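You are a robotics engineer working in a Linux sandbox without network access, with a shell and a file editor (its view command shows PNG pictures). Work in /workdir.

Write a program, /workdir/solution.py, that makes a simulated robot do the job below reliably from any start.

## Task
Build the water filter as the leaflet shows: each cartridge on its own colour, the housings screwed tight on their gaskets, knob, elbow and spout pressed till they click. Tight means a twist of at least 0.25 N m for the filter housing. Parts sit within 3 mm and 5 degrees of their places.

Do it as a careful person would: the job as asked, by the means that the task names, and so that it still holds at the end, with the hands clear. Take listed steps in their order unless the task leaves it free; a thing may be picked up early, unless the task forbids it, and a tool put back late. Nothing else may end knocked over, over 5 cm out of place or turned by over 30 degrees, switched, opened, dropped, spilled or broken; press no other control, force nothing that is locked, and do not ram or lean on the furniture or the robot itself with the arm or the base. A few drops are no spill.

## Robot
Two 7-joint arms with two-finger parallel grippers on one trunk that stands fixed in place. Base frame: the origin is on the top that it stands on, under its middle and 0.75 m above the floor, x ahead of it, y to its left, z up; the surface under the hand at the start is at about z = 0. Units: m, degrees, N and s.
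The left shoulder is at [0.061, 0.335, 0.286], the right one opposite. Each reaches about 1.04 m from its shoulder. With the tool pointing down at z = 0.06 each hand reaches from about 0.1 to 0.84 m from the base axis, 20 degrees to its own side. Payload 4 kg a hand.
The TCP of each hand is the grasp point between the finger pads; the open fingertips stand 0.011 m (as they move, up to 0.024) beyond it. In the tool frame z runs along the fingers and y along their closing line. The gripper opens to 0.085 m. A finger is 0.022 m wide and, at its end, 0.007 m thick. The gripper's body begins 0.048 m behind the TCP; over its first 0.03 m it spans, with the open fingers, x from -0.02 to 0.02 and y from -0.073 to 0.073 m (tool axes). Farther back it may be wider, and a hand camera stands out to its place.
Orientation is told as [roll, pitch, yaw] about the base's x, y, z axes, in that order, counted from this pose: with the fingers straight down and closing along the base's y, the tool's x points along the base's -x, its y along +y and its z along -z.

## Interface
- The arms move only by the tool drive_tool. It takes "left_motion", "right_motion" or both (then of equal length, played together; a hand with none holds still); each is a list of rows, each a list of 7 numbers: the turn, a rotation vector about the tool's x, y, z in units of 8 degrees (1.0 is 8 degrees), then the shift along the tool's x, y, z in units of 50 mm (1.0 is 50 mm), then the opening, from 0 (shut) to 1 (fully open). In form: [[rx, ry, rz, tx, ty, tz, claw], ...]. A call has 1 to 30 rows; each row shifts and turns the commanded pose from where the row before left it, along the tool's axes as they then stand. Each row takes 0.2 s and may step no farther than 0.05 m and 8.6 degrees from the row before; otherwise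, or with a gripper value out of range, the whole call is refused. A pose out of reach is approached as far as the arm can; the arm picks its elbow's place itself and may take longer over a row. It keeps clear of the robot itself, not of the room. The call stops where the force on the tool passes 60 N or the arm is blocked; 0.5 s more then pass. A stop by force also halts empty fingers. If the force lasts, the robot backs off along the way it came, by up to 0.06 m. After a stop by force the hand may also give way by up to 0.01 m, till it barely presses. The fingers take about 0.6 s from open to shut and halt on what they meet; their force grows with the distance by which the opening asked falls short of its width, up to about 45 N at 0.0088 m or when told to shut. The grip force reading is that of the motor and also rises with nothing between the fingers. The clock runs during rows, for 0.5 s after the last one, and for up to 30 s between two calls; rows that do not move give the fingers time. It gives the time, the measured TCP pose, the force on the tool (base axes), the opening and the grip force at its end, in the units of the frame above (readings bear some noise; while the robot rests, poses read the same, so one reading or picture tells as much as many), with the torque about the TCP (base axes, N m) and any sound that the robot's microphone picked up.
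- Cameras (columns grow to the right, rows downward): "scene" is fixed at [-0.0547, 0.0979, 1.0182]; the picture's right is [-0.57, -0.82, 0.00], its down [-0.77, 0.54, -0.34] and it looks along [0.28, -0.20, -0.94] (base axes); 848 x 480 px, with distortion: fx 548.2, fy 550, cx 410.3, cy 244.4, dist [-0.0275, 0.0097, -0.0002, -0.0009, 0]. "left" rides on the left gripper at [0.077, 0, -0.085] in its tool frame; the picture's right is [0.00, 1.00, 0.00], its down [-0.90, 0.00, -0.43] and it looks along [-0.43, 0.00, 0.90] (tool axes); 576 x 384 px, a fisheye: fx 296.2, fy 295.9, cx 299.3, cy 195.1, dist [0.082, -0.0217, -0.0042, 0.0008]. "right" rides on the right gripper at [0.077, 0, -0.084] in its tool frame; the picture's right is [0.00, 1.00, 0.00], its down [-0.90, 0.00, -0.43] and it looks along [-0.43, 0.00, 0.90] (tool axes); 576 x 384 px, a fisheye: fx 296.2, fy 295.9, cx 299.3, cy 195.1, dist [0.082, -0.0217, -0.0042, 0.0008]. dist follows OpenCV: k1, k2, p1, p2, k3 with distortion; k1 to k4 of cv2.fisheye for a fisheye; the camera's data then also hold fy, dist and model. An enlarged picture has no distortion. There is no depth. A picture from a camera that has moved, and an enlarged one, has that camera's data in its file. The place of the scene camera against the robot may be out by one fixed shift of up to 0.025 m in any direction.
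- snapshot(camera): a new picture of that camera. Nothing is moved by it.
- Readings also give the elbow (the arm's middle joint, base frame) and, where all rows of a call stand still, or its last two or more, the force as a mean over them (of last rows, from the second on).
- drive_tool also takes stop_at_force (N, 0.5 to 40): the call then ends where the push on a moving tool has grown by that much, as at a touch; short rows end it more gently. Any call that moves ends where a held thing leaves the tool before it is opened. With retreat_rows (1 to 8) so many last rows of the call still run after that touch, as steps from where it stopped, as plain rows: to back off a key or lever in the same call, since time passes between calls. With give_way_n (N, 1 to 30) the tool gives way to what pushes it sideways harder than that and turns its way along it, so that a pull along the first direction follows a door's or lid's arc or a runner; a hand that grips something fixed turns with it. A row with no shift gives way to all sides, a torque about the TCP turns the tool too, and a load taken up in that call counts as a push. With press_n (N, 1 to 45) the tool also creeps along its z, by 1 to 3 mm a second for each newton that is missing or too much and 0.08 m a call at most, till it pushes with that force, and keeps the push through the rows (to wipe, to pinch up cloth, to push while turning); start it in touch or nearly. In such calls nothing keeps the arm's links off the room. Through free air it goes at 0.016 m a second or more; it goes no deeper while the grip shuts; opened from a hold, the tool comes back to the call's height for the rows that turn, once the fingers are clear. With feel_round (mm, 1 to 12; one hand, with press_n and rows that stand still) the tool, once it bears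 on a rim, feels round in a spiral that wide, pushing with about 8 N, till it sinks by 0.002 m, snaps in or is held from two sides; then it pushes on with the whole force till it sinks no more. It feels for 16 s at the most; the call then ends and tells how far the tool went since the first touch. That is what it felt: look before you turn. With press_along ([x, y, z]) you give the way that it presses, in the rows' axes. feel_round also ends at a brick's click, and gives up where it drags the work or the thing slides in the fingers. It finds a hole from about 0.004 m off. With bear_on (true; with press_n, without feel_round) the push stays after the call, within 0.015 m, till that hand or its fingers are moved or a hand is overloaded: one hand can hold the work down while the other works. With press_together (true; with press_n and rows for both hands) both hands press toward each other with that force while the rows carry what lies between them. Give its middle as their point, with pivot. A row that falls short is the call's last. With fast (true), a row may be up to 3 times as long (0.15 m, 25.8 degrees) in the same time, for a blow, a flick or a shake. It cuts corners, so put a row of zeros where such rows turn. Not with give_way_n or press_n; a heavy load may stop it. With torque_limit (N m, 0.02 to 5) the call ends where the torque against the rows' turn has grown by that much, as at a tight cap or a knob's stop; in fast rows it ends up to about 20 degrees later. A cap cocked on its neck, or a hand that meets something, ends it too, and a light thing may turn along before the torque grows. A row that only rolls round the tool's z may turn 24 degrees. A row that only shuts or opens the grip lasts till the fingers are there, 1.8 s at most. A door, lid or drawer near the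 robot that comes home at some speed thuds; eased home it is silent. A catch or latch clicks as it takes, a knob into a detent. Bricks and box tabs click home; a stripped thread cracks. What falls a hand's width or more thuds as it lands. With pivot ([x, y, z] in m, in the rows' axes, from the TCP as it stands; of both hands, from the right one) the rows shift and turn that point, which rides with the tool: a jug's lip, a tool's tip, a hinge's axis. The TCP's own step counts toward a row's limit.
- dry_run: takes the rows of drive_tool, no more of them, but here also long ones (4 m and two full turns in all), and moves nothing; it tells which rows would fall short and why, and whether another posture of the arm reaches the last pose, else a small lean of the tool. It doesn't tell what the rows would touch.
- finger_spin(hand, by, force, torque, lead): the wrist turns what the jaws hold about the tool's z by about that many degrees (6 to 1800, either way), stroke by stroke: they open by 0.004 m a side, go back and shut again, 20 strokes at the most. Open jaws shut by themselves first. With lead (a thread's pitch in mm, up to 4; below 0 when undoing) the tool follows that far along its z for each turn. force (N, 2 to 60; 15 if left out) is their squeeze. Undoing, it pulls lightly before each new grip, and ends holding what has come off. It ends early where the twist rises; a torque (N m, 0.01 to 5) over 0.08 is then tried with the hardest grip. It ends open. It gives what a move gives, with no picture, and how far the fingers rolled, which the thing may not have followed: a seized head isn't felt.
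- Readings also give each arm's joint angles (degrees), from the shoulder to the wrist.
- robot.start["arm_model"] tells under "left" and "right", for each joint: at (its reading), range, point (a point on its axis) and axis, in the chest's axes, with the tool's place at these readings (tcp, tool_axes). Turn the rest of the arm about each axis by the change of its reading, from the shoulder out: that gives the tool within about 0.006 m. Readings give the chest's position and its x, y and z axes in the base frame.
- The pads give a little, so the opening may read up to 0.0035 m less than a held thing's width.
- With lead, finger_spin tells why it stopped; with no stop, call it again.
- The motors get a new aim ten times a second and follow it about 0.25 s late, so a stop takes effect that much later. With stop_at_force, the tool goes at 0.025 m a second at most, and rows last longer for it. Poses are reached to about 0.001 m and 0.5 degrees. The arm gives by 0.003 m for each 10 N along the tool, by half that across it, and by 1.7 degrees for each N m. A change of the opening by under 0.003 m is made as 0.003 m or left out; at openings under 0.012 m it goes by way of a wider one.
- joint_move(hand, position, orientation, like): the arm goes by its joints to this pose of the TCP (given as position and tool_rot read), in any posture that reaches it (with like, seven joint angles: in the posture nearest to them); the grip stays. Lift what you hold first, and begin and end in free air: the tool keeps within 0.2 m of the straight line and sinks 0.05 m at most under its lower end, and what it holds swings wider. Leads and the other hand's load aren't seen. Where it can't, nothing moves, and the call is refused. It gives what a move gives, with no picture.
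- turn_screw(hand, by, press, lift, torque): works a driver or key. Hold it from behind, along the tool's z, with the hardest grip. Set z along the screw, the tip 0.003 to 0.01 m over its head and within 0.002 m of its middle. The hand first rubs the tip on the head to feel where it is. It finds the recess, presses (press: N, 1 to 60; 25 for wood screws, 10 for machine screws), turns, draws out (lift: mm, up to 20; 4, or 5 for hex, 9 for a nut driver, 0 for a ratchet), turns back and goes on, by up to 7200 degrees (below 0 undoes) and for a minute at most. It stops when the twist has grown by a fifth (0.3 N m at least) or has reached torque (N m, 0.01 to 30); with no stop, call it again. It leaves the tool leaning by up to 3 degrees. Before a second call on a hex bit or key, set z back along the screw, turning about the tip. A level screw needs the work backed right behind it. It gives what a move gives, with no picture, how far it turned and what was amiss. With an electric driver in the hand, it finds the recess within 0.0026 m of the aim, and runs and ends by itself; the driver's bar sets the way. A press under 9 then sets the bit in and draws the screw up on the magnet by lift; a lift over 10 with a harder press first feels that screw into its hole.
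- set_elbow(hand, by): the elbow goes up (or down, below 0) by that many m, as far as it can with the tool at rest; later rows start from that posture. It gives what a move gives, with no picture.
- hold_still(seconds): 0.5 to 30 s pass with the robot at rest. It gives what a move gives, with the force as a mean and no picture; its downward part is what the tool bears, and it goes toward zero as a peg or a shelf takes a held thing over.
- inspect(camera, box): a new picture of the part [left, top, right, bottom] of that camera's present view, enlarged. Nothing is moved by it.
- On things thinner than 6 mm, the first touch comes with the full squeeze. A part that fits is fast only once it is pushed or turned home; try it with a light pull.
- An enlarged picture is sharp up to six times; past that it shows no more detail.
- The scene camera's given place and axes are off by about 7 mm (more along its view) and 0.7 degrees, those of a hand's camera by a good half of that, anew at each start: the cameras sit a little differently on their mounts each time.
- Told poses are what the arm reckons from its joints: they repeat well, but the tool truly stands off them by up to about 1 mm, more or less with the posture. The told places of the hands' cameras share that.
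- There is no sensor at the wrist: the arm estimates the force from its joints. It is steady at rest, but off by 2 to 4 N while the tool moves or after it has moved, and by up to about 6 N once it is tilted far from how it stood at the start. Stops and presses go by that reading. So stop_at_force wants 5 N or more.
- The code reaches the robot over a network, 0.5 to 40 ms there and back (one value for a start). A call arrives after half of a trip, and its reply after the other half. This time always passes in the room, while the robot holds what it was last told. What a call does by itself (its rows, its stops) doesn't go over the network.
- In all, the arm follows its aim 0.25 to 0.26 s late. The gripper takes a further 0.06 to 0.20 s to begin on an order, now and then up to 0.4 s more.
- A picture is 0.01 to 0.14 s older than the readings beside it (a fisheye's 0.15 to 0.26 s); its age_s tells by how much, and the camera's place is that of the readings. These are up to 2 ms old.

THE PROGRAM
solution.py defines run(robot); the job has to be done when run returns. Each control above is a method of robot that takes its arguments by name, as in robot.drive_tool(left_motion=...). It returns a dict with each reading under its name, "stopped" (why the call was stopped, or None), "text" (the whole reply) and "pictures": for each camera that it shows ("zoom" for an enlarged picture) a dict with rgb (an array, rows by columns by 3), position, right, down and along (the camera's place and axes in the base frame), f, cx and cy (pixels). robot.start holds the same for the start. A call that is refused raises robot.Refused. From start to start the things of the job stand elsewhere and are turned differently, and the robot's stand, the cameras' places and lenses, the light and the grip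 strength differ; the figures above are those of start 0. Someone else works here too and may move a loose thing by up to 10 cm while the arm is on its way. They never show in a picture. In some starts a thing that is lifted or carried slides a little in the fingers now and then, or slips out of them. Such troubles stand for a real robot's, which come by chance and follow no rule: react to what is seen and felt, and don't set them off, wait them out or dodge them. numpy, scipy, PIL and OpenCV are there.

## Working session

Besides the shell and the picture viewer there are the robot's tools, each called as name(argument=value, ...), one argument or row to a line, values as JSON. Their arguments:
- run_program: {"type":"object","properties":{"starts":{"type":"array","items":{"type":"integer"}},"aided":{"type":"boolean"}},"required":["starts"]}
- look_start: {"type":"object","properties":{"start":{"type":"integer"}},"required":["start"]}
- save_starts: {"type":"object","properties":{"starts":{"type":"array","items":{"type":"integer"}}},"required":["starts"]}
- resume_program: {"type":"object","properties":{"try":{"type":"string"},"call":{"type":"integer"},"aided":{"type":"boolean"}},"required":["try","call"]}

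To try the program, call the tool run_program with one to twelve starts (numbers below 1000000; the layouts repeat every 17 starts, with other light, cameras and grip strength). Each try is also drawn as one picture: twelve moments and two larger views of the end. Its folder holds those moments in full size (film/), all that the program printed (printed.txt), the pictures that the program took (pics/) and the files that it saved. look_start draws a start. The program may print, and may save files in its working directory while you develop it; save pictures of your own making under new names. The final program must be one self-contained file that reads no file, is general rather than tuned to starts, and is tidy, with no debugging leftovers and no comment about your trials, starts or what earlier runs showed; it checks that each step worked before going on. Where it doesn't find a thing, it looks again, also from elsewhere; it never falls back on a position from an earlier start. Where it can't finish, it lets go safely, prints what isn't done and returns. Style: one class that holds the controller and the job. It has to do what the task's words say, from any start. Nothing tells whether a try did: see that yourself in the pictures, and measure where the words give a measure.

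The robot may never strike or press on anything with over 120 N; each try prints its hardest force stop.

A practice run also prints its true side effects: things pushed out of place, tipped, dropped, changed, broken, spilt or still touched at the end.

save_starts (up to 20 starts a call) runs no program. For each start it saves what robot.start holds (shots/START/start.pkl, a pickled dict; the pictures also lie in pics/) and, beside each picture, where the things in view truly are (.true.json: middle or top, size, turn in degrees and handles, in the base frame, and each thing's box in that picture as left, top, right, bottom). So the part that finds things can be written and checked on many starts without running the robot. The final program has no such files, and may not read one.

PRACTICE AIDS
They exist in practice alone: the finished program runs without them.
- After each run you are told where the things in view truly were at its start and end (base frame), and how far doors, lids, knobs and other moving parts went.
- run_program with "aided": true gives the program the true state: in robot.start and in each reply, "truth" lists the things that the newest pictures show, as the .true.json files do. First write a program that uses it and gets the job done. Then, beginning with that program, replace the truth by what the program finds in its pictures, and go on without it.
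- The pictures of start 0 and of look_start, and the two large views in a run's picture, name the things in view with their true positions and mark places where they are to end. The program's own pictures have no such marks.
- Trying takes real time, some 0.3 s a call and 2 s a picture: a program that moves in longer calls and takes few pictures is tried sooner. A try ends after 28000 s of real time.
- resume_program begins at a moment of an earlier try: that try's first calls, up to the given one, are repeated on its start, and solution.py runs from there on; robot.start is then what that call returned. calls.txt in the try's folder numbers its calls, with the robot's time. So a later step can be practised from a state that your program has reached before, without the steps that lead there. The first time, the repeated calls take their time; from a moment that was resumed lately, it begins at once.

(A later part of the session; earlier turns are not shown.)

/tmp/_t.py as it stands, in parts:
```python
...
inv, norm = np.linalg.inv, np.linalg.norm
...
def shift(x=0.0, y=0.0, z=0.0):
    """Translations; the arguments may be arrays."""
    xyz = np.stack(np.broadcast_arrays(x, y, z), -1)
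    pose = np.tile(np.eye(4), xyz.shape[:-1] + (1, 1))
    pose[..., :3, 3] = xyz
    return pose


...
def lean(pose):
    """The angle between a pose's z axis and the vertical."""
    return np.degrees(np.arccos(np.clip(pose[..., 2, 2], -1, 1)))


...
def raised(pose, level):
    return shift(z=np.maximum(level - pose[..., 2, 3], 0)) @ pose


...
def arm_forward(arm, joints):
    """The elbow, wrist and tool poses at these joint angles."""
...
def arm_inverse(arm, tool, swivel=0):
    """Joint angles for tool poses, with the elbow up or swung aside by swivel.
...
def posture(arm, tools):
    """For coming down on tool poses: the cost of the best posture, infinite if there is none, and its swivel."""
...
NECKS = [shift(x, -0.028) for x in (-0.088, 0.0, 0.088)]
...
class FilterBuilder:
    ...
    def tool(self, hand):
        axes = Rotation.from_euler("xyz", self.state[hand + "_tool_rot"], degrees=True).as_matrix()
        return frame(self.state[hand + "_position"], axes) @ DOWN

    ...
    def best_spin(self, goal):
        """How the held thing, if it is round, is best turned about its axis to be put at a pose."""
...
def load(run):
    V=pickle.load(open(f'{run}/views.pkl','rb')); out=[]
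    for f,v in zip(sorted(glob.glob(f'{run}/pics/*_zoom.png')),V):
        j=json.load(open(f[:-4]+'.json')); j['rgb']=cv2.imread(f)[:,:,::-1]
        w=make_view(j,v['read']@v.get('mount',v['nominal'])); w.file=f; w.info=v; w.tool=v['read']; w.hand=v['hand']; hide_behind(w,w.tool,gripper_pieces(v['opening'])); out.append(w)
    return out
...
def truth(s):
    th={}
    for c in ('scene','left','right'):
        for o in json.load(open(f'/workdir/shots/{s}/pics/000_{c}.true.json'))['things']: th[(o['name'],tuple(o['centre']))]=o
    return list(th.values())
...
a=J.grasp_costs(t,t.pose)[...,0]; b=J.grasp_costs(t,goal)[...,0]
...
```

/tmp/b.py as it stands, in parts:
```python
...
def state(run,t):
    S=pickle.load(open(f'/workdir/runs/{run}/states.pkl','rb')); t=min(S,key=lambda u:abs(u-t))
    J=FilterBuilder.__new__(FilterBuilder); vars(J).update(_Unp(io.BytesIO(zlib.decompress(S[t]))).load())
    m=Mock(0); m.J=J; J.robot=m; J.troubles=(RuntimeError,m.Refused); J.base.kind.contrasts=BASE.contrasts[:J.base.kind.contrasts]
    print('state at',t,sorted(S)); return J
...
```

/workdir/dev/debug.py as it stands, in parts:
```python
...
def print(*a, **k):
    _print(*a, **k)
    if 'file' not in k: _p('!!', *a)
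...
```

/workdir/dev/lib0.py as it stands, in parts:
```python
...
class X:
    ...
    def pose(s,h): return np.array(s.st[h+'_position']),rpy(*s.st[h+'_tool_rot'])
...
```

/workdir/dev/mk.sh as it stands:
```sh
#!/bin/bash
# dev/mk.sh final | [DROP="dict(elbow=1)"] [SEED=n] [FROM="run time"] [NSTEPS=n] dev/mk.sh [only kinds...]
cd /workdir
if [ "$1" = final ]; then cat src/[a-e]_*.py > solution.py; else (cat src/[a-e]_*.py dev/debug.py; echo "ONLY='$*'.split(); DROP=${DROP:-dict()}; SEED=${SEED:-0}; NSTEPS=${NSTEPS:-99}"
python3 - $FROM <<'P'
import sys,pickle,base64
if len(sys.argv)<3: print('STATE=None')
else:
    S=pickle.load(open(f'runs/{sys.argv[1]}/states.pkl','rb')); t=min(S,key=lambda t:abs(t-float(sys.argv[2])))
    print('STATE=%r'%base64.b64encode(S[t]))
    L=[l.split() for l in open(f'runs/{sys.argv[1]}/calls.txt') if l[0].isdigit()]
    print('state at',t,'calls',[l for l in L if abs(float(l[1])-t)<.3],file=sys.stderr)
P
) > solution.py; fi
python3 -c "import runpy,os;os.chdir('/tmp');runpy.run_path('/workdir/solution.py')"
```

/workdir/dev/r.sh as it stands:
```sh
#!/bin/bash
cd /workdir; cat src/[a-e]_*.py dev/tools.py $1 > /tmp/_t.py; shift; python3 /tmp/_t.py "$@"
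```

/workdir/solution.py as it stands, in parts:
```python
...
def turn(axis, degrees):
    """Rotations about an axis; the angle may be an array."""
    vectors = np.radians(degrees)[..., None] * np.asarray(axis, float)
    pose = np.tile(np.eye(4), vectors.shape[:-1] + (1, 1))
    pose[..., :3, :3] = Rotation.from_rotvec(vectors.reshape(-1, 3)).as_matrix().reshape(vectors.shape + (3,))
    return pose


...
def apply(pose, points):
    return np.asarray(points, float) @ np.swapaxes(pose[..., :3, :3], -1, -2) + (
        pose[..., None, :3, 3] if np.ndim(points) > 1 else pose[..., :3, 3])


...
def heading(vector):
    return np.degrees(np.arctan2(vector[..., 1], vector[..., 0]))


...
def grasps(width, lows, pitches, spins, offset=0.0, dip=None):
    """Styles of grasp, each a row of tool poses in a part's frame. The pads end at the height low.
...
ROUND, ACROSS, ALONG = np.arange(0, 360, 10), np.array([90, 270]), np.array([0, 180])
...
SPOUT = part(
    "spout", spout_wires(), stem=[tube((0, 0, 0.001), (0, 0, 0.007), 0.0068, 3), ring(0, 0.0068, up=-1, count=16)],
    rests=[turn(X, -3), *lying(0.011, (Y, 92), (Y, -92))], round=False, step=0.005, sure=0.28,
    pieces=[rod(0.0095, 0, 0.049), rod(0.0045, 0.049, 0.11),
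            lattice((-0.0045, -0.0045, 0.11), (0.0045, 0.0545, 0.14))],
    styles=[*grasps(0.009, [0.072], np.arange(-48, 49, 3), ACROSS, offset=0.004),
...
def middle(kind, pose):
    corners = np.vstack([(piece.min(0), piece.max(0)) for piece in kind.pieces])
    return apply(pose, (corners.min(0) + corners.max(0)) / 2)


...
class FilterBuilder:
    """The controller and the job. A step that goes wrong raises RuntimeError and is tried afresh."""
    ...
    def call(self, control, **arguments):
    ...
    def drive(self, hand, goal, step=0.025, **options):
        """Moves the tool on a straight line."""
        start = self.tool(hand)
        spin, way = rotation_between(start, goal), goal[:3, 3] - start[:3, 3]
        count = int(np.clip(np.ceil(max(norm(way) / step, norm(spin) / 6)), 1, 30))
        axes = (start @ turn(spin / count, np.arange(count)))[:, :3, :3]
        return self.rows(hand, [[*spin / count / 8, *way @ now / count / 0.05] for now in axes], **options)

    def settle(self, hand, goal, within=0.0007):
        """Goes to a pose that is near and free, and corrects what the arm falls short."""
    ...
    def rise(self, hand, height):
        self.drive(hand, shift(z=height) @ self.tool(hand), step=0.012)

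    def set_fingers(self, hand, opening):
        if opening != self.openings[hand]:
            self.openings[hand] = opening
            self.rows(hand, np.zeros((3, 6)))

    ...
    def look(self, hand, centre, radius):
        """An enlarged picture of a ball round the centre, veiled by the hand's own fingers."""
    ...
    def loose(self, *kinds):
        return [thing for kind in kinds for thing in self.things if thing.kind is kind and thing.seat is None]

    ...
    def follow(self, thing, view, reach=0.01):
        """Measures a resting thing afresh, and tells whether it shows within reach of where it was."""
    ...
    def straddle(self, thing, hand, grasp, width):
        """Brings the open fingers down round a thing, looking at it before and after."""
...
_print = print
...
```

View /workdir/runs/023_start46/film.png

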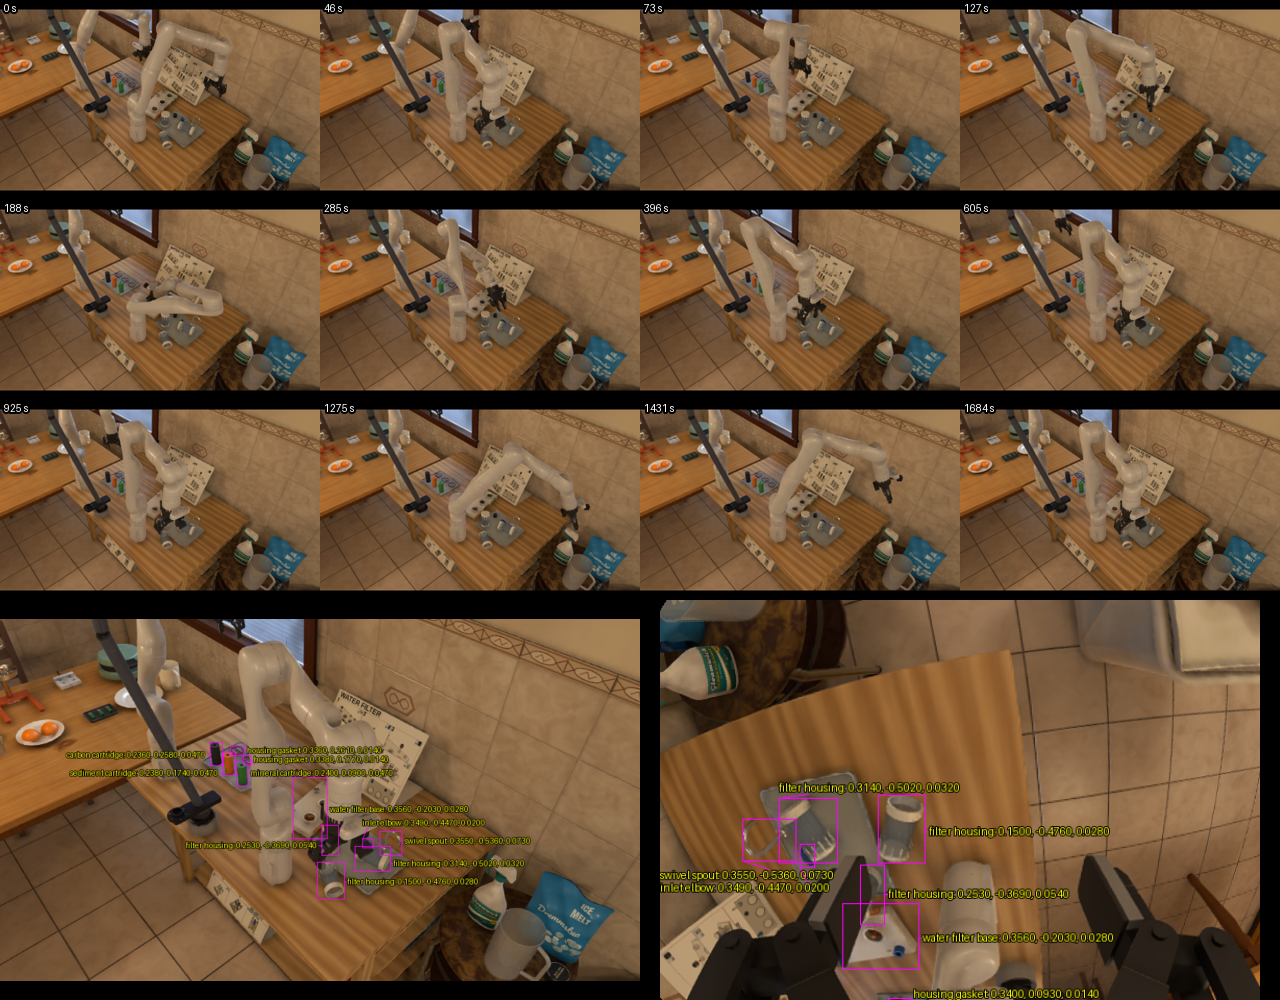

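```bash
cd /workdir; cat > /tmp/a.py <<'E'
for s in range(17):
    print(s,[(o['name'].split()[-1],o['yaw'],o.get('tilt'),o['foot_top_z']) for o in truth(s) if o['name'].split()[-1] in('elbow','spout')])
print([o for o in truth(0) if 'elbow' in o['name'] or 'right' in o['name']])
J=state('023_start35',948)
t=J.load; goal=J.base.pose@NECKS[2]@shift(z=.033); sp=J.best_spin(goal); T=J.base.pose@NECKS[2]@shift(z=.135)@sp@inv(t.grip)
arm=J.arms['left']
for P in (J.tool('left'),raised(T,.22),T):
    c,sw=posture(arm,P); q,room=arm_inverse(arm,P,sw); e,w,_=arm_forward(arm,q); print(P[:3,3],180-lean(P),c,sw,q.round(),room,'elbow',e[:3,3],'wrist',w[:3,3])
print(J.state['left_joint angles'],J.state['right_joint angles'],J.state['right_elbow'])
print(json.load(open('/workdir/runs/023_start35/pics/'+sorted(os.listdir('/workdir/runs/023_start35/pics'))[0])))
E
cat dev/sim.py /tmp/a.py > /tmp/b.py; dev/r.sh /tmp/b.py | cut -c1-900; ls runs/023_start35/pics | head -5; ls runs/023_start35/film
```

```text
0 [('spout', -180.0, 3, [0.001, 0.145]), ('elbow', 180.0, 0, [0.004, 0.042])]
1 [('spout', -180.0, 3, [0.001, 0.145]), ('elbow', 180.0, 0, [0.004, 0.042])]
2 [('spout', -180.0, 3, [0.001, 0.145]), ('elbow', 180.0, 0, [0.004, 0.042])]
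3 [('spout', -180.0, 3, [0.001, 0.145]), ('elbow', 180.0, 0, [0.004, 0.042])]
4 [('spout', -180.0, 3, [0.001, 0.145]), ('elbow', 180.0, 0, [0.004, 0.042])]
5 [('spout', -176.0, 3, [0.001, 0.145]), ('elbow', -176.0, 0, [0.004, 0.042])]
6 [('spout', 180.0, 3, [0.001, 0.145]), ('elbow', 180.0, 0, [0.004, 0.042])]
7 [('spout', 179.0, 3, [0.001, 0.145]), ('elbow', 179.0, 0, [0.004, 0.042])]
8 [('spout', -179.0, 3, [0.001, 0.145]), ('elbow', -179.0, 0, [0.004, 0.042])]
9 [('spout', -180.0, 3, [0.001, 0.145]), ('elbow', 180.0, 0, [0.004, 0.042])]
10 [('spout', -180.0, 3, [0.001, 0.145]), ('elbow', 180.0, 0, [0.004, 0.042])]
11 [('spout', -180.0, 3, [0.001, 0.145]), ('elbow', 180.0, 0, [0.004, 0.042])]
12 [('spout', -180.0, 3, [0.001, 0.145]), ('elbow', 180.0, 0, [0.004, 0.042])]
13 [('spout', -180.0, 3, [0.001, 0.145]), ('elbow', 180.0, 0, [0.004, 0.042])]
14 [('spout', -180.0, 3, [0.001, 0.145]), ('elbow', -180.0, 0, [0.004, 0.042])]
15 [('spout', -180.0, 3, [0.001, 0.145]), ('elbow', 180.0, 0, [0.004, 0.042])]
16 [('spout', -180.0, 3, [0.001, 0.145]), ('elbow', 180.0, 0, [0.004, 0.042])]
[{'name': 'inlet elbow', 'centre': [0.355, -0.339, 0.023], 'size': [0.018, 0.035, 0.038], 'yaw': 180.0, 'tilt': 0, 'foot_top_z': [0.004, 0.042], 'box': [249, 110, 276, 125]}]
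state at 948.0 [82.6, 175.2, 224.3, 260.8, 308.0, 351.8, 401.7, 438.4, 485.7, 675.0, 872.6, 913.7, 948.0, 1162.7, 1223.4, 1249.7, 1315.0, 1344.9, 1362.7, 1689.7, 2009.1, 2022.4, 2098.4]
[ 0.2283 -0.1668  0.2202] 54.96074917329621 0.018734936336243832 0 [100.  38.   0.  97.  61.  69.  42.] 47.83391687368017 elbow [0.015  0.0768 0.6189] wrist [-0.024  -0.1433  0.3979]
[ 0.1934 -0.2059  0.22  ] 64.45780545738444 0.019609087437819868 0 [106.  43.   0.  98.  72.  72.  42.] 43.643164464757504 elbow [-0.0204  0.0569  0.5958] wrist [-0.0768 -0.1353  0.3534]
[ 0.1934 -0.2059  0.1838] 64.45780545738444 0.019609087437819868 0 [106.  47.   0.  99.  73.  70.  38.] 43.643164464757504 elbow [-0.0262  0.037   0.5753] wrist [-0.0768 -0.1353  0.3173]
[99.5, 37.7, -0.6, 96.8, 61.1, 69.5, 42.0] [-87.0, -1.5, 14.3, 94.5, 0.3, 86.9, 1.5] [0.0539, -0.3212, 0.706]
{'position': [0.3823, -0.0267, 0.4434], 'right': [-0.0015, 1.0, -0.0018], 'down': [0.9022, 0.002, 0.4313], 'along': [0.4313, -0.0009, -0.9022], 'f': 296.2, 'cx': 299.3, 'cy': 195.1, 'fy': 295.9, 'dist': [0.082, -0.0217, -0.0042, 0.0008], 'model': 'fisheye', 'age_s': 0.239}
000_left.json
000_left.png
000_right.json
000_right.png
000_scene.json
00_0s.png
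01_60s.png
02_133s.png
03_192s.png
04_300s.png
05_470s.png
06_727s.png
07_965s.png
08_1204s.png
09_1423s.png
10_1793s.png
11_2139s.png
```

```bash
cd /workdir; for s in 36 38; do awk '/INSTALL elbow/{f=1} /INSTALL knob/{f=0} f' runs/023_start$s/log.txt | awk '/plan elbow/{f=1} f' | grep -v "\. j " | cut -c1-250 | grep -v "settled" | head -34; done
```

```text
 135.7   plan elbow right cost 1.8 tilt 18 w 0.035 [ 0.3055 -0.4897  0.023 ] lean 0 
 146.6       . d r 5 [310.8, -489.9, 82.6] F [0.2, 0.0, 0.1] T 0.08 w 0.0853 q [1, 18] 
 148.1       . d r 3 [310.7, -489.8, 82.7] F [0.0, 0.1, 0.1] T 0.08 w 0.0491 q [1, 18] 
 149.1    follow elbow #1 0.66 True d (0.4 0.3 -0.0|0.2 -0.0 0.8)
 150.0       . d r 1 [310.7, -489.6, 82.6] F [0.9, 0.1, 0.5] T 0.1 w 0.0491 q [1, 18] 
 151.9       . d r 7 [310.1, -489.6, 49.9] F [0.6, 0.3, 1.9] T -0.01 w 0.0491 q [2, 17] 8 
 152.9    follow elbow #2 0.66 True d (0.2 -0.2 -0.0|-0.5 -0.0 1.8)
 153.8       . d r 1 [311.0, -489.2, 50.3] F [-1.0, 1.5, -0.6] T 0.05 w 0.0491 q [2, 17] 
 155.2       . d r 3 [311.0, -489.2, 50.4] F [-1.1, 1.6, 0.0] T 0.06 w 0.0351 q [2, 17] 
 156.9       . d r 6 [310.3, -489.0, 79.7] F [0.5, -0.3, 0.5] T -0.33 w 0.0351 q [1, 18] 20 
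 156.9   insert
 158.5       . d r 5 [310.1, -488.5, 200.5] F [-0.3, -0.9, 0.8] T -0.19 w 0.0351 q [1, 22] 
 163.6       . d r 4 [359.3, -88.1, 120.6] F [0.9, -0.3, 2.1] T 0.04 w 0.0351 q [-1, 26] 
 164.6    load #3 0.60 True d (-2.9 -0.6 1.6|0.9 -4.4 0.1)
 164.6    follow base #4 0.64 True d (-0.0 -0.0 -0.0|0.0 -0.1 0.0)
 165.6       . d r 1 [359.1, -88.0, 122.9] F [0.0, 0.5, 0.1] T 0.0 w 0.0351 q [-2, 28] 
 167.1       . d r 5 [358.9, -87.7, 101.2] F [-0.5, 0.3, 1.6] T 0.1 w 0.0351 q [-2, 27] 8 
 168.1    load #5 0.65 True d (0.1 -0.0 -0.0|-0.1 0.3 0.0)
 168.1    follow base #6 0.62 True d (-0.1 -0.1 0.0|0.0 -0.0 -0.0)
 171.8       . d r 25 [358.8, -88.1, 91.4] F [-0.8, -0.7, 1.3] T 0.1 w 0.0351 q [-2, 26] 7 row 15 (right hand): touch
 175.1       . d r 2 [358.8, -88.2, 78.3] F [0.4, 0.0, 2.5] T 0.14 w 0.0351 q [-2, 26] 10 4 row 2 (right hand): it sank and bears again, or is held from two sides; the commanded pose is now the measured one the right tool went since the first touch: 
 176.0       . d r 2 [358.9, -88.2, 78.0] F [0.1, 0.0, 5.7] T 0.14 w 0.0351 q [-2, 26] 
 176.9       . d r 2 [359.1, -88.1, 77.9] F [-0.8, -0.8, 10.8] T 0.14 w 0.0351 q [-2, 26] 
 177.8       . d r 2 [359.1, -88.1, 77.8] F [-1.1, -1.2, 13.4] T 0.15 w 0.0351 q [-2, 26] 
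 178.7       . d r 2 [359.2, -87.8, 76.9] F [-1.1, 0.3, 16.4] T 0.02 w 0.0351 q [-2, 26]  heard: snap
 179.4       . d r 1 [359.2, -87.8, 76.9] F [0.6, 2.7, 6.6] T 0.04 w 0.0351 q [-2, 26] 
 179.4    press True
 181.3       . d r 3 [359.2, -87.5, 77.0] F [0.3, 0.5, -0.1] T 0.04 w 0.0489 q [-2, 25] 
 182.4       . d r 3 [358.7, -89.9, 105.5] F [-0.3, 1.0, -0.2] T -0.14 w 0.0489 q [-2, 26] 
 183.4    follow base #7 0.63 True d (0.2 -0.0 -0.0|0.0 -0.0 0.0)
 183.4    examine #8 0.72 (-0.1 0.7 29.1|0.9 0.2 0.8) lean 1.0 True
 120.8   plan elbow right cost 2.9 tilt 15 w 0.018 [ 0.3545 -0.4886  0.0219] lean 0 
 133.1       . d r 4 [354.0, -475.6, 82.1] F [-2.6, -0.8, -0.7] T 0.15 w 0.0852 q [5, 73] 
 134.9       . d r 3 [353.9, -475.6, 82.1] F [-2.5, -0.1, -0.7] T 0.12 w 0.0325 q [5, 73] 
 135.9    follow elbow #1 0.68 True d (-0.5 -0.9 -0.0|0.0 -0.1 1.1)
 136.9       . d r 1 [354.7, -477.2, 82.5] F [-2.2, -0.9, -2.3] T 0.08 w 0.0325 q [6, 74] 
 137.6       . d r 1 [353.6, -476.5, 82.3] F [-2.2, -1.3, -1.7] T 0.1 w 0.0325 q [6, 73] 
 139.6       . d r 7 [353.9, -477.1, 50.2] F [-1.0, -1.6, 0.2] T 0.15 w 0.0325 q [10, 69] 8 
 140.6    follow elbow #2 0.62 True d (-0.3 -0.0 -0.0|0.0 0.1 -1.3)
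 141.6       . d r 1 [353.9, -476.6, 50.6] F [-1.9, -1.7, -0.4] T 0.12 w 0.0325 q [9, 69] 
 143.1       . d r 3 [353.9, -476.6, 50.5] F [-2.0, -2.0, -0.5] T 0.11 w 0.018 q [9, 69] 
 144.8       . d r 6 [353.9, -476.9, 80.2] F [-1.5, -1.7, 0.0] T -0.14 w 0.018 q [5, 73] 20 
 144.8   insert
 146.3       . d r 4 [353.4, -476.2, 180.4] F [-0.8, -1.2, -1.7] T -0.13 w 0.018 q [-2, 86] 
 155.1       . d r 3 [235.9, -260.4, 121.5] F [0.1, 0.3, 0.5] T 0.05 w 0.018 q [0, -30] 
 156.1    load #3 0.55 True d (-1.7 -0.1 5.1|-0.0 -3.0 -1.1)
 156.1    follow base #4 0.73 True d (-0.4 0.8 0.0|-0.0 0.0 0.0)
 157.2       . d r 1 [238.0, -259.4, 126.3] F [-0.5, -0.5, -1.6] T -0.15 w 0.018 q [0, -36] 
 158.0       . d r 1 [236.4, -260.2, 126.8] F [-1.6, -0.9, -0.8] T -0.17 w 0.018 q [0, -36] 
 158.8       . d r 1 [237.1, -259.3, 126.2] F [-2.6, -1.7, -0.1] T -0.14 w 0.018 q [0, -36] 
 160.3       . d r 5 [237.2, -259.4, 103.7] F [-1.3, 0.2, -0.5] T 0.06 w 0.018 q [0, -34] 8 
 161.3    load #5 0.61 True d (0.2 0.2 -0.3|-0.3 1.0 -0.3)
 161.3    follow base #6 0.74 True d (-0.0 -0.3 -0.1|-0.0 0.0 -0.0)
 162.4       . d r 1 [236.8, -260.0, 104.4] F [-1.0, -1.7, -1.7] T -0.05 w 0.018 q [-1, -32] 
 163.2       . d r 1 [237.7, -260.6, 104.2] F [-1.1, -1.6, -1.7] T -0.06 w 0.018 q [-1, -32] 
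 166.7       . d r 25 [236.6, -260.1, 93.5] F [0.4, 0.2, 0.1] T 0.14 w 0.018 q [-1, -30] 7 row 15 (right hand): touch
 170.9       . d r 2 [236.3, -258.7, 80.3] F [-2.0, -1.3, 1.5] T -0.11 w 0.018 q [-2, -28] 10 4 row 2 (right hand): it sank and bears again, or is held from two sides; the commanded pose is now the measured one the right tool went since the first tou
 171.8       . d r 2 [236.4, -258.7, 80.1] F [-2.0, -1.1, 5.7] T -0.12 w 0.018 q [-2, -28] 
 172.8       . d r 2 [236.4, -258.7, 79.9] F [-2.1, -0.9, 12.5] T -0.12 w 0.018 q [-2, -28] 
 173.7       . d r 2 [236.5, -258.8, 79.8] F [-2.4, -0.8, 15.5] T -0.12 w 0.018 q [-2, -28] 
 174.6       . d r 2 [236.2, -259.4, 78.8] F [-1.9, -2.2, 18.3] T -0.07 w 0.018 q [-2, -27]  heard: snap
 175.4       . d r 1 [236.2, -259.4, 78.8] F [-1.1, -1.3, 4.1] T -0.06 w 0.018 q [-2, -27] 
 175.4    press True
 176.7       . d r 3 [235.5, -258.8, 78.0] F [-0.7, -1.0, 0.3] T -0.12 w 0.0316 q [-2, -28] 
 177.8       . d r 3 [235.8, -259.0, 107.4] F [-1.1, 0.7, -1.6] T -0.09 w 0.0316 q [0, -32] 
```

```bash
cd /workdir; python3 - <<'E'
import cv2,numpy as np
L=[('023_start36',2),('023_start36',3),('023_start38',3),('023_start46',3),('023_start35',140),('023_start35',139),('023_start35',117),('023_start35',121),('023_start38',41),('023_start38',43),('023_start38',125),('023_start46',8)]
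ims=[cv2.resize(cv2.imread(f'runs/{r}/fit{n:03d}.jpg'),(400,400),interpolation=cv2.INTER_AREA) for r,n in L]
cv2.imwrite('pics/a.png',np.vstack([np.hstack(ims[i:i+4]) for i in range(0,12,4)]))
E
```

```text
(no output)
```

View /workdir/pics/a.png

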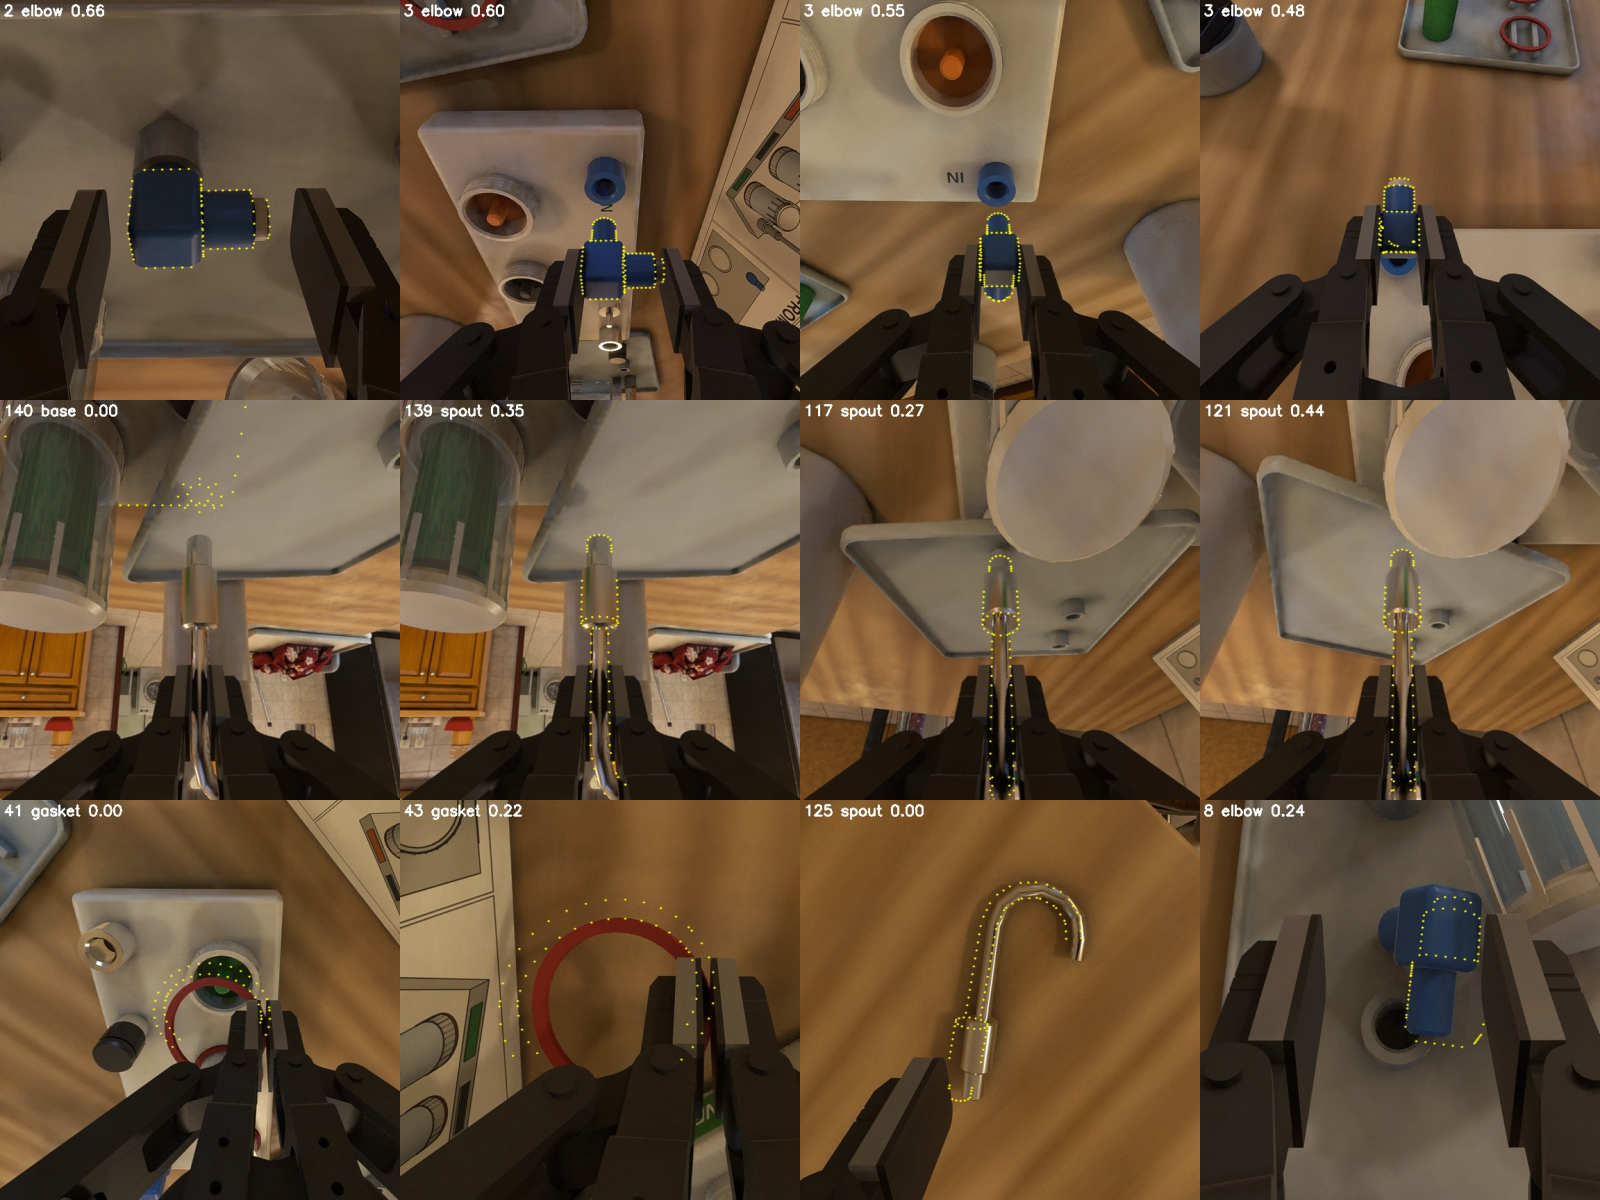

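```bash
cd /workdir; for s in 023_start34 023_start35 023_start38 023_start41 023_start36 023_start37 021_start3; do echo $s; awk '/INSTALL spout/{f=1} /insert/{if(f)exit} f' runs/$s/log.txt | grep -v "\. j " | cut -c1-150 | grep "plan\|follow\|w 0.00\|w 0.010\|settled" ; done
```

```text
023_start34
1369.4   plan spout right cost 0.3 tilt 3 w 0.009 [ 0.3543 -0.4356  0.072 ] lean 3 
1379.9    follow spout #117 0.27 True d (-0.5 0.8 -0.4|2.1 0.7 -2.2)
1380.8       . settled (0.3 -0.5 -0.3|0.1 -0.2 0.0)
1385.8    follow spout #118 0.33 True d (1.1 1.0 0.5|-2.3 -0.5 2.4)
1386.7       . settled (-0.1 0.4 0.2|0.0 0.4 0.3)
1388.2       . d r 3 [354.8, -416.3, 99.4] F [0.1, 0.7, -0.2] T -0.12 w 0.0088 q [3, -66] 
1390.1       . d r 7 [355.8, -415.9, 130.3] F [0.2, 0.1, -3.9] T -0.03 w 0.0088 q [3, -68] 20 
023_start35
1223.4   plan spout right cost 3.9 tilt 23 w 0.009 [ 0.3045 -0.5863  0.0727] lean 3 
1239.5    follow spout #112 0.39 True d (0.7 -1.0 0.3|-1.3 0.1 1.9)
1240.5       . settled (-0.2 0.0 -0.3|-0.3 0.2 -0.2)
1245.5    follow spout #113 0.44 True d (0.3 -1.0 0.1|-0.2 -0.2 1.0)
1246.4       . settled (0.3 -0.3 0.6|0.3 0.0 -0.3)
1248.0       . d r 3 [305.6, -562.9, 102.2] F [0.7, 1.8, 0.6] T -0.02 w 0.0088 q [9, 54] 
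1249.7       . d r 6 [305.8, -562.7, 131.7] F [1.4, 1.4, -0.7] T -0.12 w 0.0088 q [4, 66] 20 
023_start38
1306.3   plan spout right cost 0.5 tilt 6 w 0.009 [ 0.3537 -0.5869  0.0717] lean 3 
1317.8    follow spout #118 0.40 True d (-0.1 2.0 -0.0|0.1 0.7 0.2)
1318.8       . settled (-0.1 -0.3 -0.2|0.0 0.3 0.1)
1323.8    follow spout #119 0.36 True d (0.0 1.2 0.3|-0.1 -0.1 0.3)
1325.5       . settled (-0.0 0.0 0.7|-0.1 -0.2 -0.1)
1327.1       . d r 3 [354.2, -567.3, 99.3] F [0.0, -1.9, -0.7] T -0.01 w 0.0088 q [1, -43] 
1328.8       . d r 6 [355.1, -567.9, 129.9] F [0.3, -0.4, -6.0] T -0.13 w 0.0088 q [2, -44] 20 
023_start41
1245.3   plan spout right cost 0.3 tilt 3 w 0.009 [ 0.3556 -0.5331  0.0722] lean 3 
1260.1    follow spout #110 0.30 True d (-0.9 1.0 0.1|-0.8 1.0 -1.7)
1261.2       . settled (-0.3 -0.6 0.0|0.1 0.2 0.1)
1266.3    follow spout #111 0.29 True d (0.4 -0.5 -0.1|0.3 -0.8 1.3)
1268.8       . settled (-0.9 0.2 0.8|-0.0 0.1 0.0)
1270.3       . d r 3 [354.6, -514.3, 98.7] F [1.7, 1.2, -0.6] T 0.0 w 0.0088 q [-1, -52] 
1272.0       . d r 6 [354.9, -514.9, 129.8] F [0.8, 1.0, -2.2] T -0.09 w 0.0088 q [0, -52] 20 
023_start36
1145.4   plan spout right cost 0.3 tilt 5 w 0.009 [ 0.3043 -0.5877  0.0727] lean 2 
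1158.7    follow spout #107 0.24 True d (1.8 8.1 -0.2|0.7 -0.5 0.8)
1159.6       . settled (0.4 0.3 -0.0|0.0 -0.0 0.0)
1164.5    follow spout #108 0.39 True d (-1.2 -5.0 0.3|-0.7 0.7 0.4)
1166.8       . settled (-0.1 0.8 0.5|0.0 -0.2 0.0)
1168.1       . d r 3 [304.8, -568.4, 100.3] F [2.5, 0.9, 0.9] T -0.01 w 0.0088 q [0, -38] 
1169.8       . d r 6 [305.1, -568.8, 130.6] F [0.4, 0.5, -0.9] T -0.17 w 0.0088 q [1, -38] 20 
023_start37
1096.5   plan spout right cost 0.2 tilt 2 w 0.009 [ 0.3546 -0.5355  0.0723] lean 2 
1104.8    follow spout #108 0.34 True d (0.2 -1.8 -0.4|1.7 -0.1 0.1)
1106.5       . settled (-0.1 -0.5 -0.2|-0.2 -0.2 0.3)
1111.4    follow spout #109 0.35 True d (-0.3 3.3 0.0|0.4 -0.3 0.3)
1113.7       . settled (0.3 0.8 0.5|0.1 -0.2 -0.2)
1115.2       . d r 3 [353.1, -518.2, 99.6] F [-0.2, 0.0, -1.6] T 0.0 w 0.0087 q [0, -45] 
1116.9       . d r 6 [354.1, -518.1, 129.7] F [-0.7, -0.9, -2.8] T -0.17 w 0.0087 q [1, -46] 20 
021_start3
```

```bash
cd /workdir; grep -n "fit0\|follow spout" runs/023_start3[4578]/log.txt | head -0; python3 - <<'E'
import cv2,numpy as np
L=[('023_start35',112),('023_start35',113),('023_start35',114),('023_start35',116),('023_start38',119),('023_start38',120)]
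ims=[cv2.resize(cv2.imread(f'runs/{r}/fit{n:03d}.jpg'),(533,533),interpolation=cv2.INTER_AREA) for r,n in L]
cv2.imwrite('pics/a.png',np.vstack([np.hstack(ims[i:i+3]) for i in range(0,6,3)]))
E
```

```text
(no output)
```

View /workdir/pics/a.png

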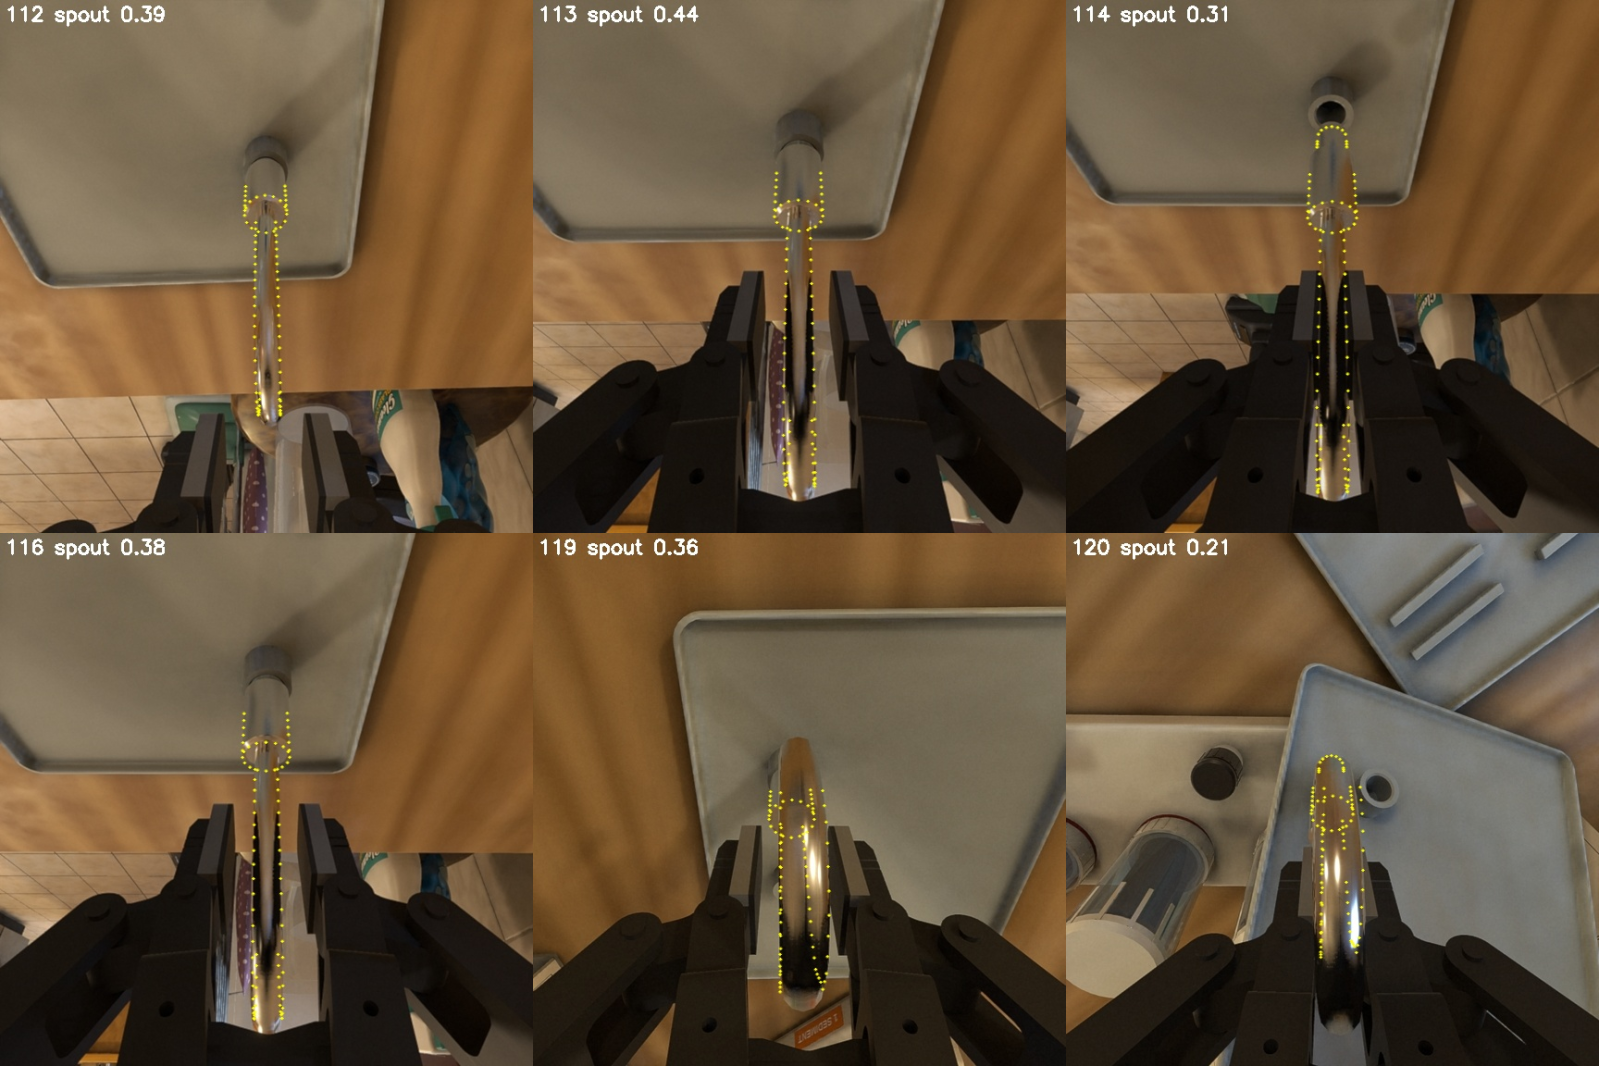

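```bash
cd /workdir; FROM="023_start38 1306.3" dev/mk.sh; cat >> solution.py <<'E'

def _exp(J, kind, seat):
    t = J.loose(SPOUT)[0]; p0 = t.pose
    t.pose = shift(*p0[:3, 3]) @ turn(Z, heading(p0[:, 0])) @ SPOUT.rests[0]
    g = grasps(0.009, [0.072], [0], ACROSS, offset=0.004)
    g = [s.poses[0] for s in g if s.poses[0][1, 0] < 0][0]; h = 'right'
    SPOUT.play = (0.0005, .2, .2)
    J.straddle(t, h, g, 0.009)
    rng = np.random.default_rng(0); T0 = J.tool(h); piv = t.pose @ shift(z=0.008)
    def F(): J.call('hold_still', seconds=.5); return np.r_[J.state[h + '_contact_force'], J.state[h + '_ft_torque']]
    for i in range(36):
        tilt = (0, 3, 4.5)[i % 3]
        if i % 3 == 0: err = rng.normal(0, 1, 4) * [.0008, 1.0, .0007, .0007]
        T = piv @ shift(x=err[0]) @ shift(z=.08) @ turn(Y, err[1]) @ shift(z=-.08) @ inv(piv) @ T0
        J.settle(h, T); J.set_fingers(h, 0); T = J.tool(h); f0 = F()
        S = piv @ turn(X, tilt) @ inv(piv) @ T
        if tilt: J.drive(h, S, step=.002)
        f1 = F()
        J.drive(h, shift(err[2], err[3], .014) @ S, step=.005, stop_at_force=20); f2 = F()
        _print(i, 'tilt', tilt, (err * [1e3, 1, 1e3, 1e3]).round(1), 'grip', f0.round(1)[:3], 'tilted', (f1 - f0).round(2), 'up', (f2 - f0).round(2))
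        if i < 9: J.look(h, apply(piv, (0, 0, .02)), .1)
        J.drive(h, S, step=.003); J.drive(h, T, step=.003); J.set_fingers(h, .023)
        if i % 3 == 2:
            J.settle(h, T0); J.follow(t, J.look(h, middle(SPOUT, t.pose), SPOUT.radius + .02), .004); T0 = t.pose @ g; piv = t.pose @ shift(z=.008)
    J.rise(h, .1); raise SystemError
FilterBuilder.install = _exp
E
```

```text
state at 1306.3 calls [['655', '1306.3', 's', 'hold_still'], ['656', '1306.3', 's', 'inspect']]
```

resume_program(
  try="023_start38",
  call=656,
)

```text
start 38: the program ran to its end; ended at 1781 s after 437 calls; force stops 0; side effects: none; picture: runs/024_start38/film.png
truly, at the start (base frame, m): water filter base middle [0.338, -0.201, 0.028], turned 49.0 degrees; housing gasket middle [0.347, 0.021, 0.014], turned 0.0 degrees; sediment cartridge middle [0.247, 0.105, 0.047], turned 0.0 degrees; housing gasket middle [0.347, 0.105, 0.014], turned 0.0 degrees; carbon cartridge middle [0.247, 0.189, 0.047], turned 0.0 degrees; housing gasket middle [0.347, 0.189, 0.014], turned 0.0 degrees; mineral cartridge middle [0.247, 0.021, 0.047], turned 0.0 degrees; filter housing middle [0.253, -0.419, 0.054], turned 180.0 degrees; filter housing middle [0.16, -0.517, 0.028], turned -106.0 degrees; filter housing middle [0.286, -0.6, 0.032], turned -70.0 degrees; swivel spout middle [0.355, -0.586, 0.073], turned -180.0 degrees; inlet elbow middle [0.355, -0.489, 0.023], turned 180.0 degrees; tap knob middle [0.355, -0.415, 0.015], turned 180.0 degrees; spray bottle trigger middle [0.5, -0.849, 0.097], turned to -0.0 degrees (shut 0.0, open 20.0); filter housing tray middle [0.305, -0.505, 0.011], turned 180.0 degrees; water filter leaflet middle [0.614,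 -0.178, 0.133], turned -86.0 degrees
truly, at the end (base frame, m): water filter base middle [0.336, -0.2, 0.028], turned 50.0 degrees; housing gasket middle [0.301, -0.285, 0.031], turned -119.0 degrees; sediment cartridge middle [0.301, -0.286, 0.073], turned -64.0 degrees; housing gasket middle [0.356, -0.218, 0.031], turned -68.0 degrees; carbon cartridge middle [0.357, -0.217, 0.073], turned -38.0 degrees; housing gasket middle [0.414, -0.151, 0.031], turned -112.0 degrees; mineral cartridge middle [0.413, -0.15, 0.073], turned -19.0 degrees; filter housing middle [0.357, -0.218, 0.083], turned -163.0 degrees; filter housing middle [0.301, -0.286, 0.083], turned -93.0 degrees; filter housing middle [0.414, -0.15, 0.083], turned 47.0 degrees; swivel spout middle [0.349, -0.589, 0.073], turned 148.0 degrees; inlet elbow middle [0.227, -0.252, 0.049], turned 49.0 degrees; tap knob middle [0.332, -0.14, 0.053], turned -154.0 degrees; filter housing tray middle [0.313, -0.512, 0.011], turned 180.0 degrees; spray bottle trigger middle [0.5, -0.849, 0.097], turned to -0.0 degrees (shut 0.0, open 20.0); spray bottle middle [0.5, -0.885, 0.007], turned -90.0 degrees
truly, parts that move: spray bottle trigger turns from 0 (shut) to 20 (open) degrees: -0 at the start, -0 to -0 on the way, -0 at the end
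.5 -2.2 -1.6] tilted [-0.1   0.    0.   -0.01  0.    0.  ] up [ 0.    0.7  -0.8  -0.03  0.31 -0.24]
19 tilt 3 [ 0.7  0.1 -0.5 -0.6] grip [-0.2 -0.8  0.2] tilted [-0.9   0.6  -0.7  -0.1  -0.09 -0.02] up [-0.5   0.3  -1.1   0.05  0.03 -0.22]
20 tilt 4.5 [ 0.7  0.1 -0.5 -0.6] grip [-0.7  0.  -0.1] tilted [-0.1  -2.2  -1.    0.31 -0.11 -0.07] up [ 0.2  -0.3  -2.3   0.17  0.06 -0.28]
21 tilt 0 [-0.4  0.2 -0.7 -0.1] grip [ 0.4 -0.2 -1.1] tilted [ 0.2   0.   -0.3   0.    0.02 -0.01] up [-0.1  -0.8  -1.3   0.1   0.03 -0.21]
22 tilt 3 [-0.4  0.2 -0.7 -0.1] grip [ 0.4  0.2 -0.5] tilted [-2.5  -1.9   0.7   0.12 -0.35 -0.14] up [-1.1  -1.   -0.6   0.19 -0.09 -0.29]
23 tilt 4.5 [-0.4  0.2 -0.7 -0.1] grip [ 0.1 -0.4 -2. ] tilted [-0.4   0.4   0.8   0.07 -0.33 -0.06] up [-1.5   1.1   2.3  -0.08 -0.33 -0.21]
24 tilt 0 [-0.1  0.5  0.2  0.2] grip [-2.1 -0.4 -0.2] tilted [ 0.2   0.2  -0.1  -0.03  0.02  0.  ] up [ 1.4   0.2  -2.   -0.12 -0.07 -0.15]
25 tilt 3 [-0.1  0.5  0.2  0.2] grip [ 0.  -0.4  0.1] tilted [-2.3  -0.9   0.3  -0.18 -0.5   0.02] up [-1.    0.1  -2.6  -0.19 -0.28 -0.09]
26 tilt 4.5 [-0.1  0.5  0.2  0.2] grip [-2.4 -1.3 -1.1] tilted [ 1.2  -1.   -0.8   0.17  0.14  0.01] up [ 0.4   2.4  -1.9  -0.14  0.01 -0.14]
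27 tilt 0 [-0.5 -0.1  0.5  1. ] grip [-1.2 -0.3 -1.3] tilted [ 0.    0.    0.1   0.01 -0.01  0.  ] up [-0.3  -1.3  -0.1   0.24 -0.11 -0.22]
28 tilt 3 [-0.5 -0.1  0.5  1. ] grip [-0.8 -0.3  0. ] tilted [-1.9  -1.   -0.2   0.2  -0.26 -0.12] up [-0.9  -0.2  -1.3  -0.3  -0.15 -0.33]
29 tilt 4.5 [-0.5 -0.1  0.5  1. ] grip [ 0.1  1.5 -0.4] tilted [-0.9  -1.9  -0.1   0.2  -0.34 -0.05] up [-0.6  -2.7  -1.8   0.16 -0.2  -0.22]
30 tilt 0 [-1.   1.5  0.9  0.5] grip [-3.4 -0.7 -1. ] tilted [-0.3  -0.2   0.    0.02 -0.03  0.  ] up [ 1.3   0.3  -0.3  -0.18  0.04 -0.09]
31 tilt 3 [-1.   1.5  0.9  0.5] grip [-2.2  0.7  0.3] tilted [-0.7  -0.9  -1.1   0.05 -0.18  0.13] up [ 1.3  -2.2  -1.4   0.14  0.02 -0.14]
32 tilt 4.5 [-1.   1.5  0.9  0.5] grip [-1.1 -2.2 -1.7] tilted [-1.   -0.1  -0.2  -0.03 -0.25 -0.07] up [-0.4   0.8   0.8  -0.18  0.1  -0.27]
33 tilt 0 [ 0.2 -0.3  1.   1.4] grip [ 0.6 -1.1 -1.2] tilted [ 0.    0.    0.1  -0.01 -0.02  0.  ] up [-2.1   0.2   0.   -0.05 -0.16 -0.18]
34 tilt 3 [ 0.2 -0.3  1.   1.4] grip [-1.6 -0.4  0.4] tilted [ 0.6   0.2  -1.3   0.06 -0.11 -0.06] up [ 0.8   0.   -2.8  -0.31  0.05 -0.19]
35 tilt 4.5 [ 0.2 -0.3  1.   1.4] grip [-0.8 -0.9  0.9] tilted [-1.8  -1.1   1.    0.08 -0.02  0.03] up [ 0.6  -0.6  -2.6   0.29  0.1  -0.06]
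crashed
```

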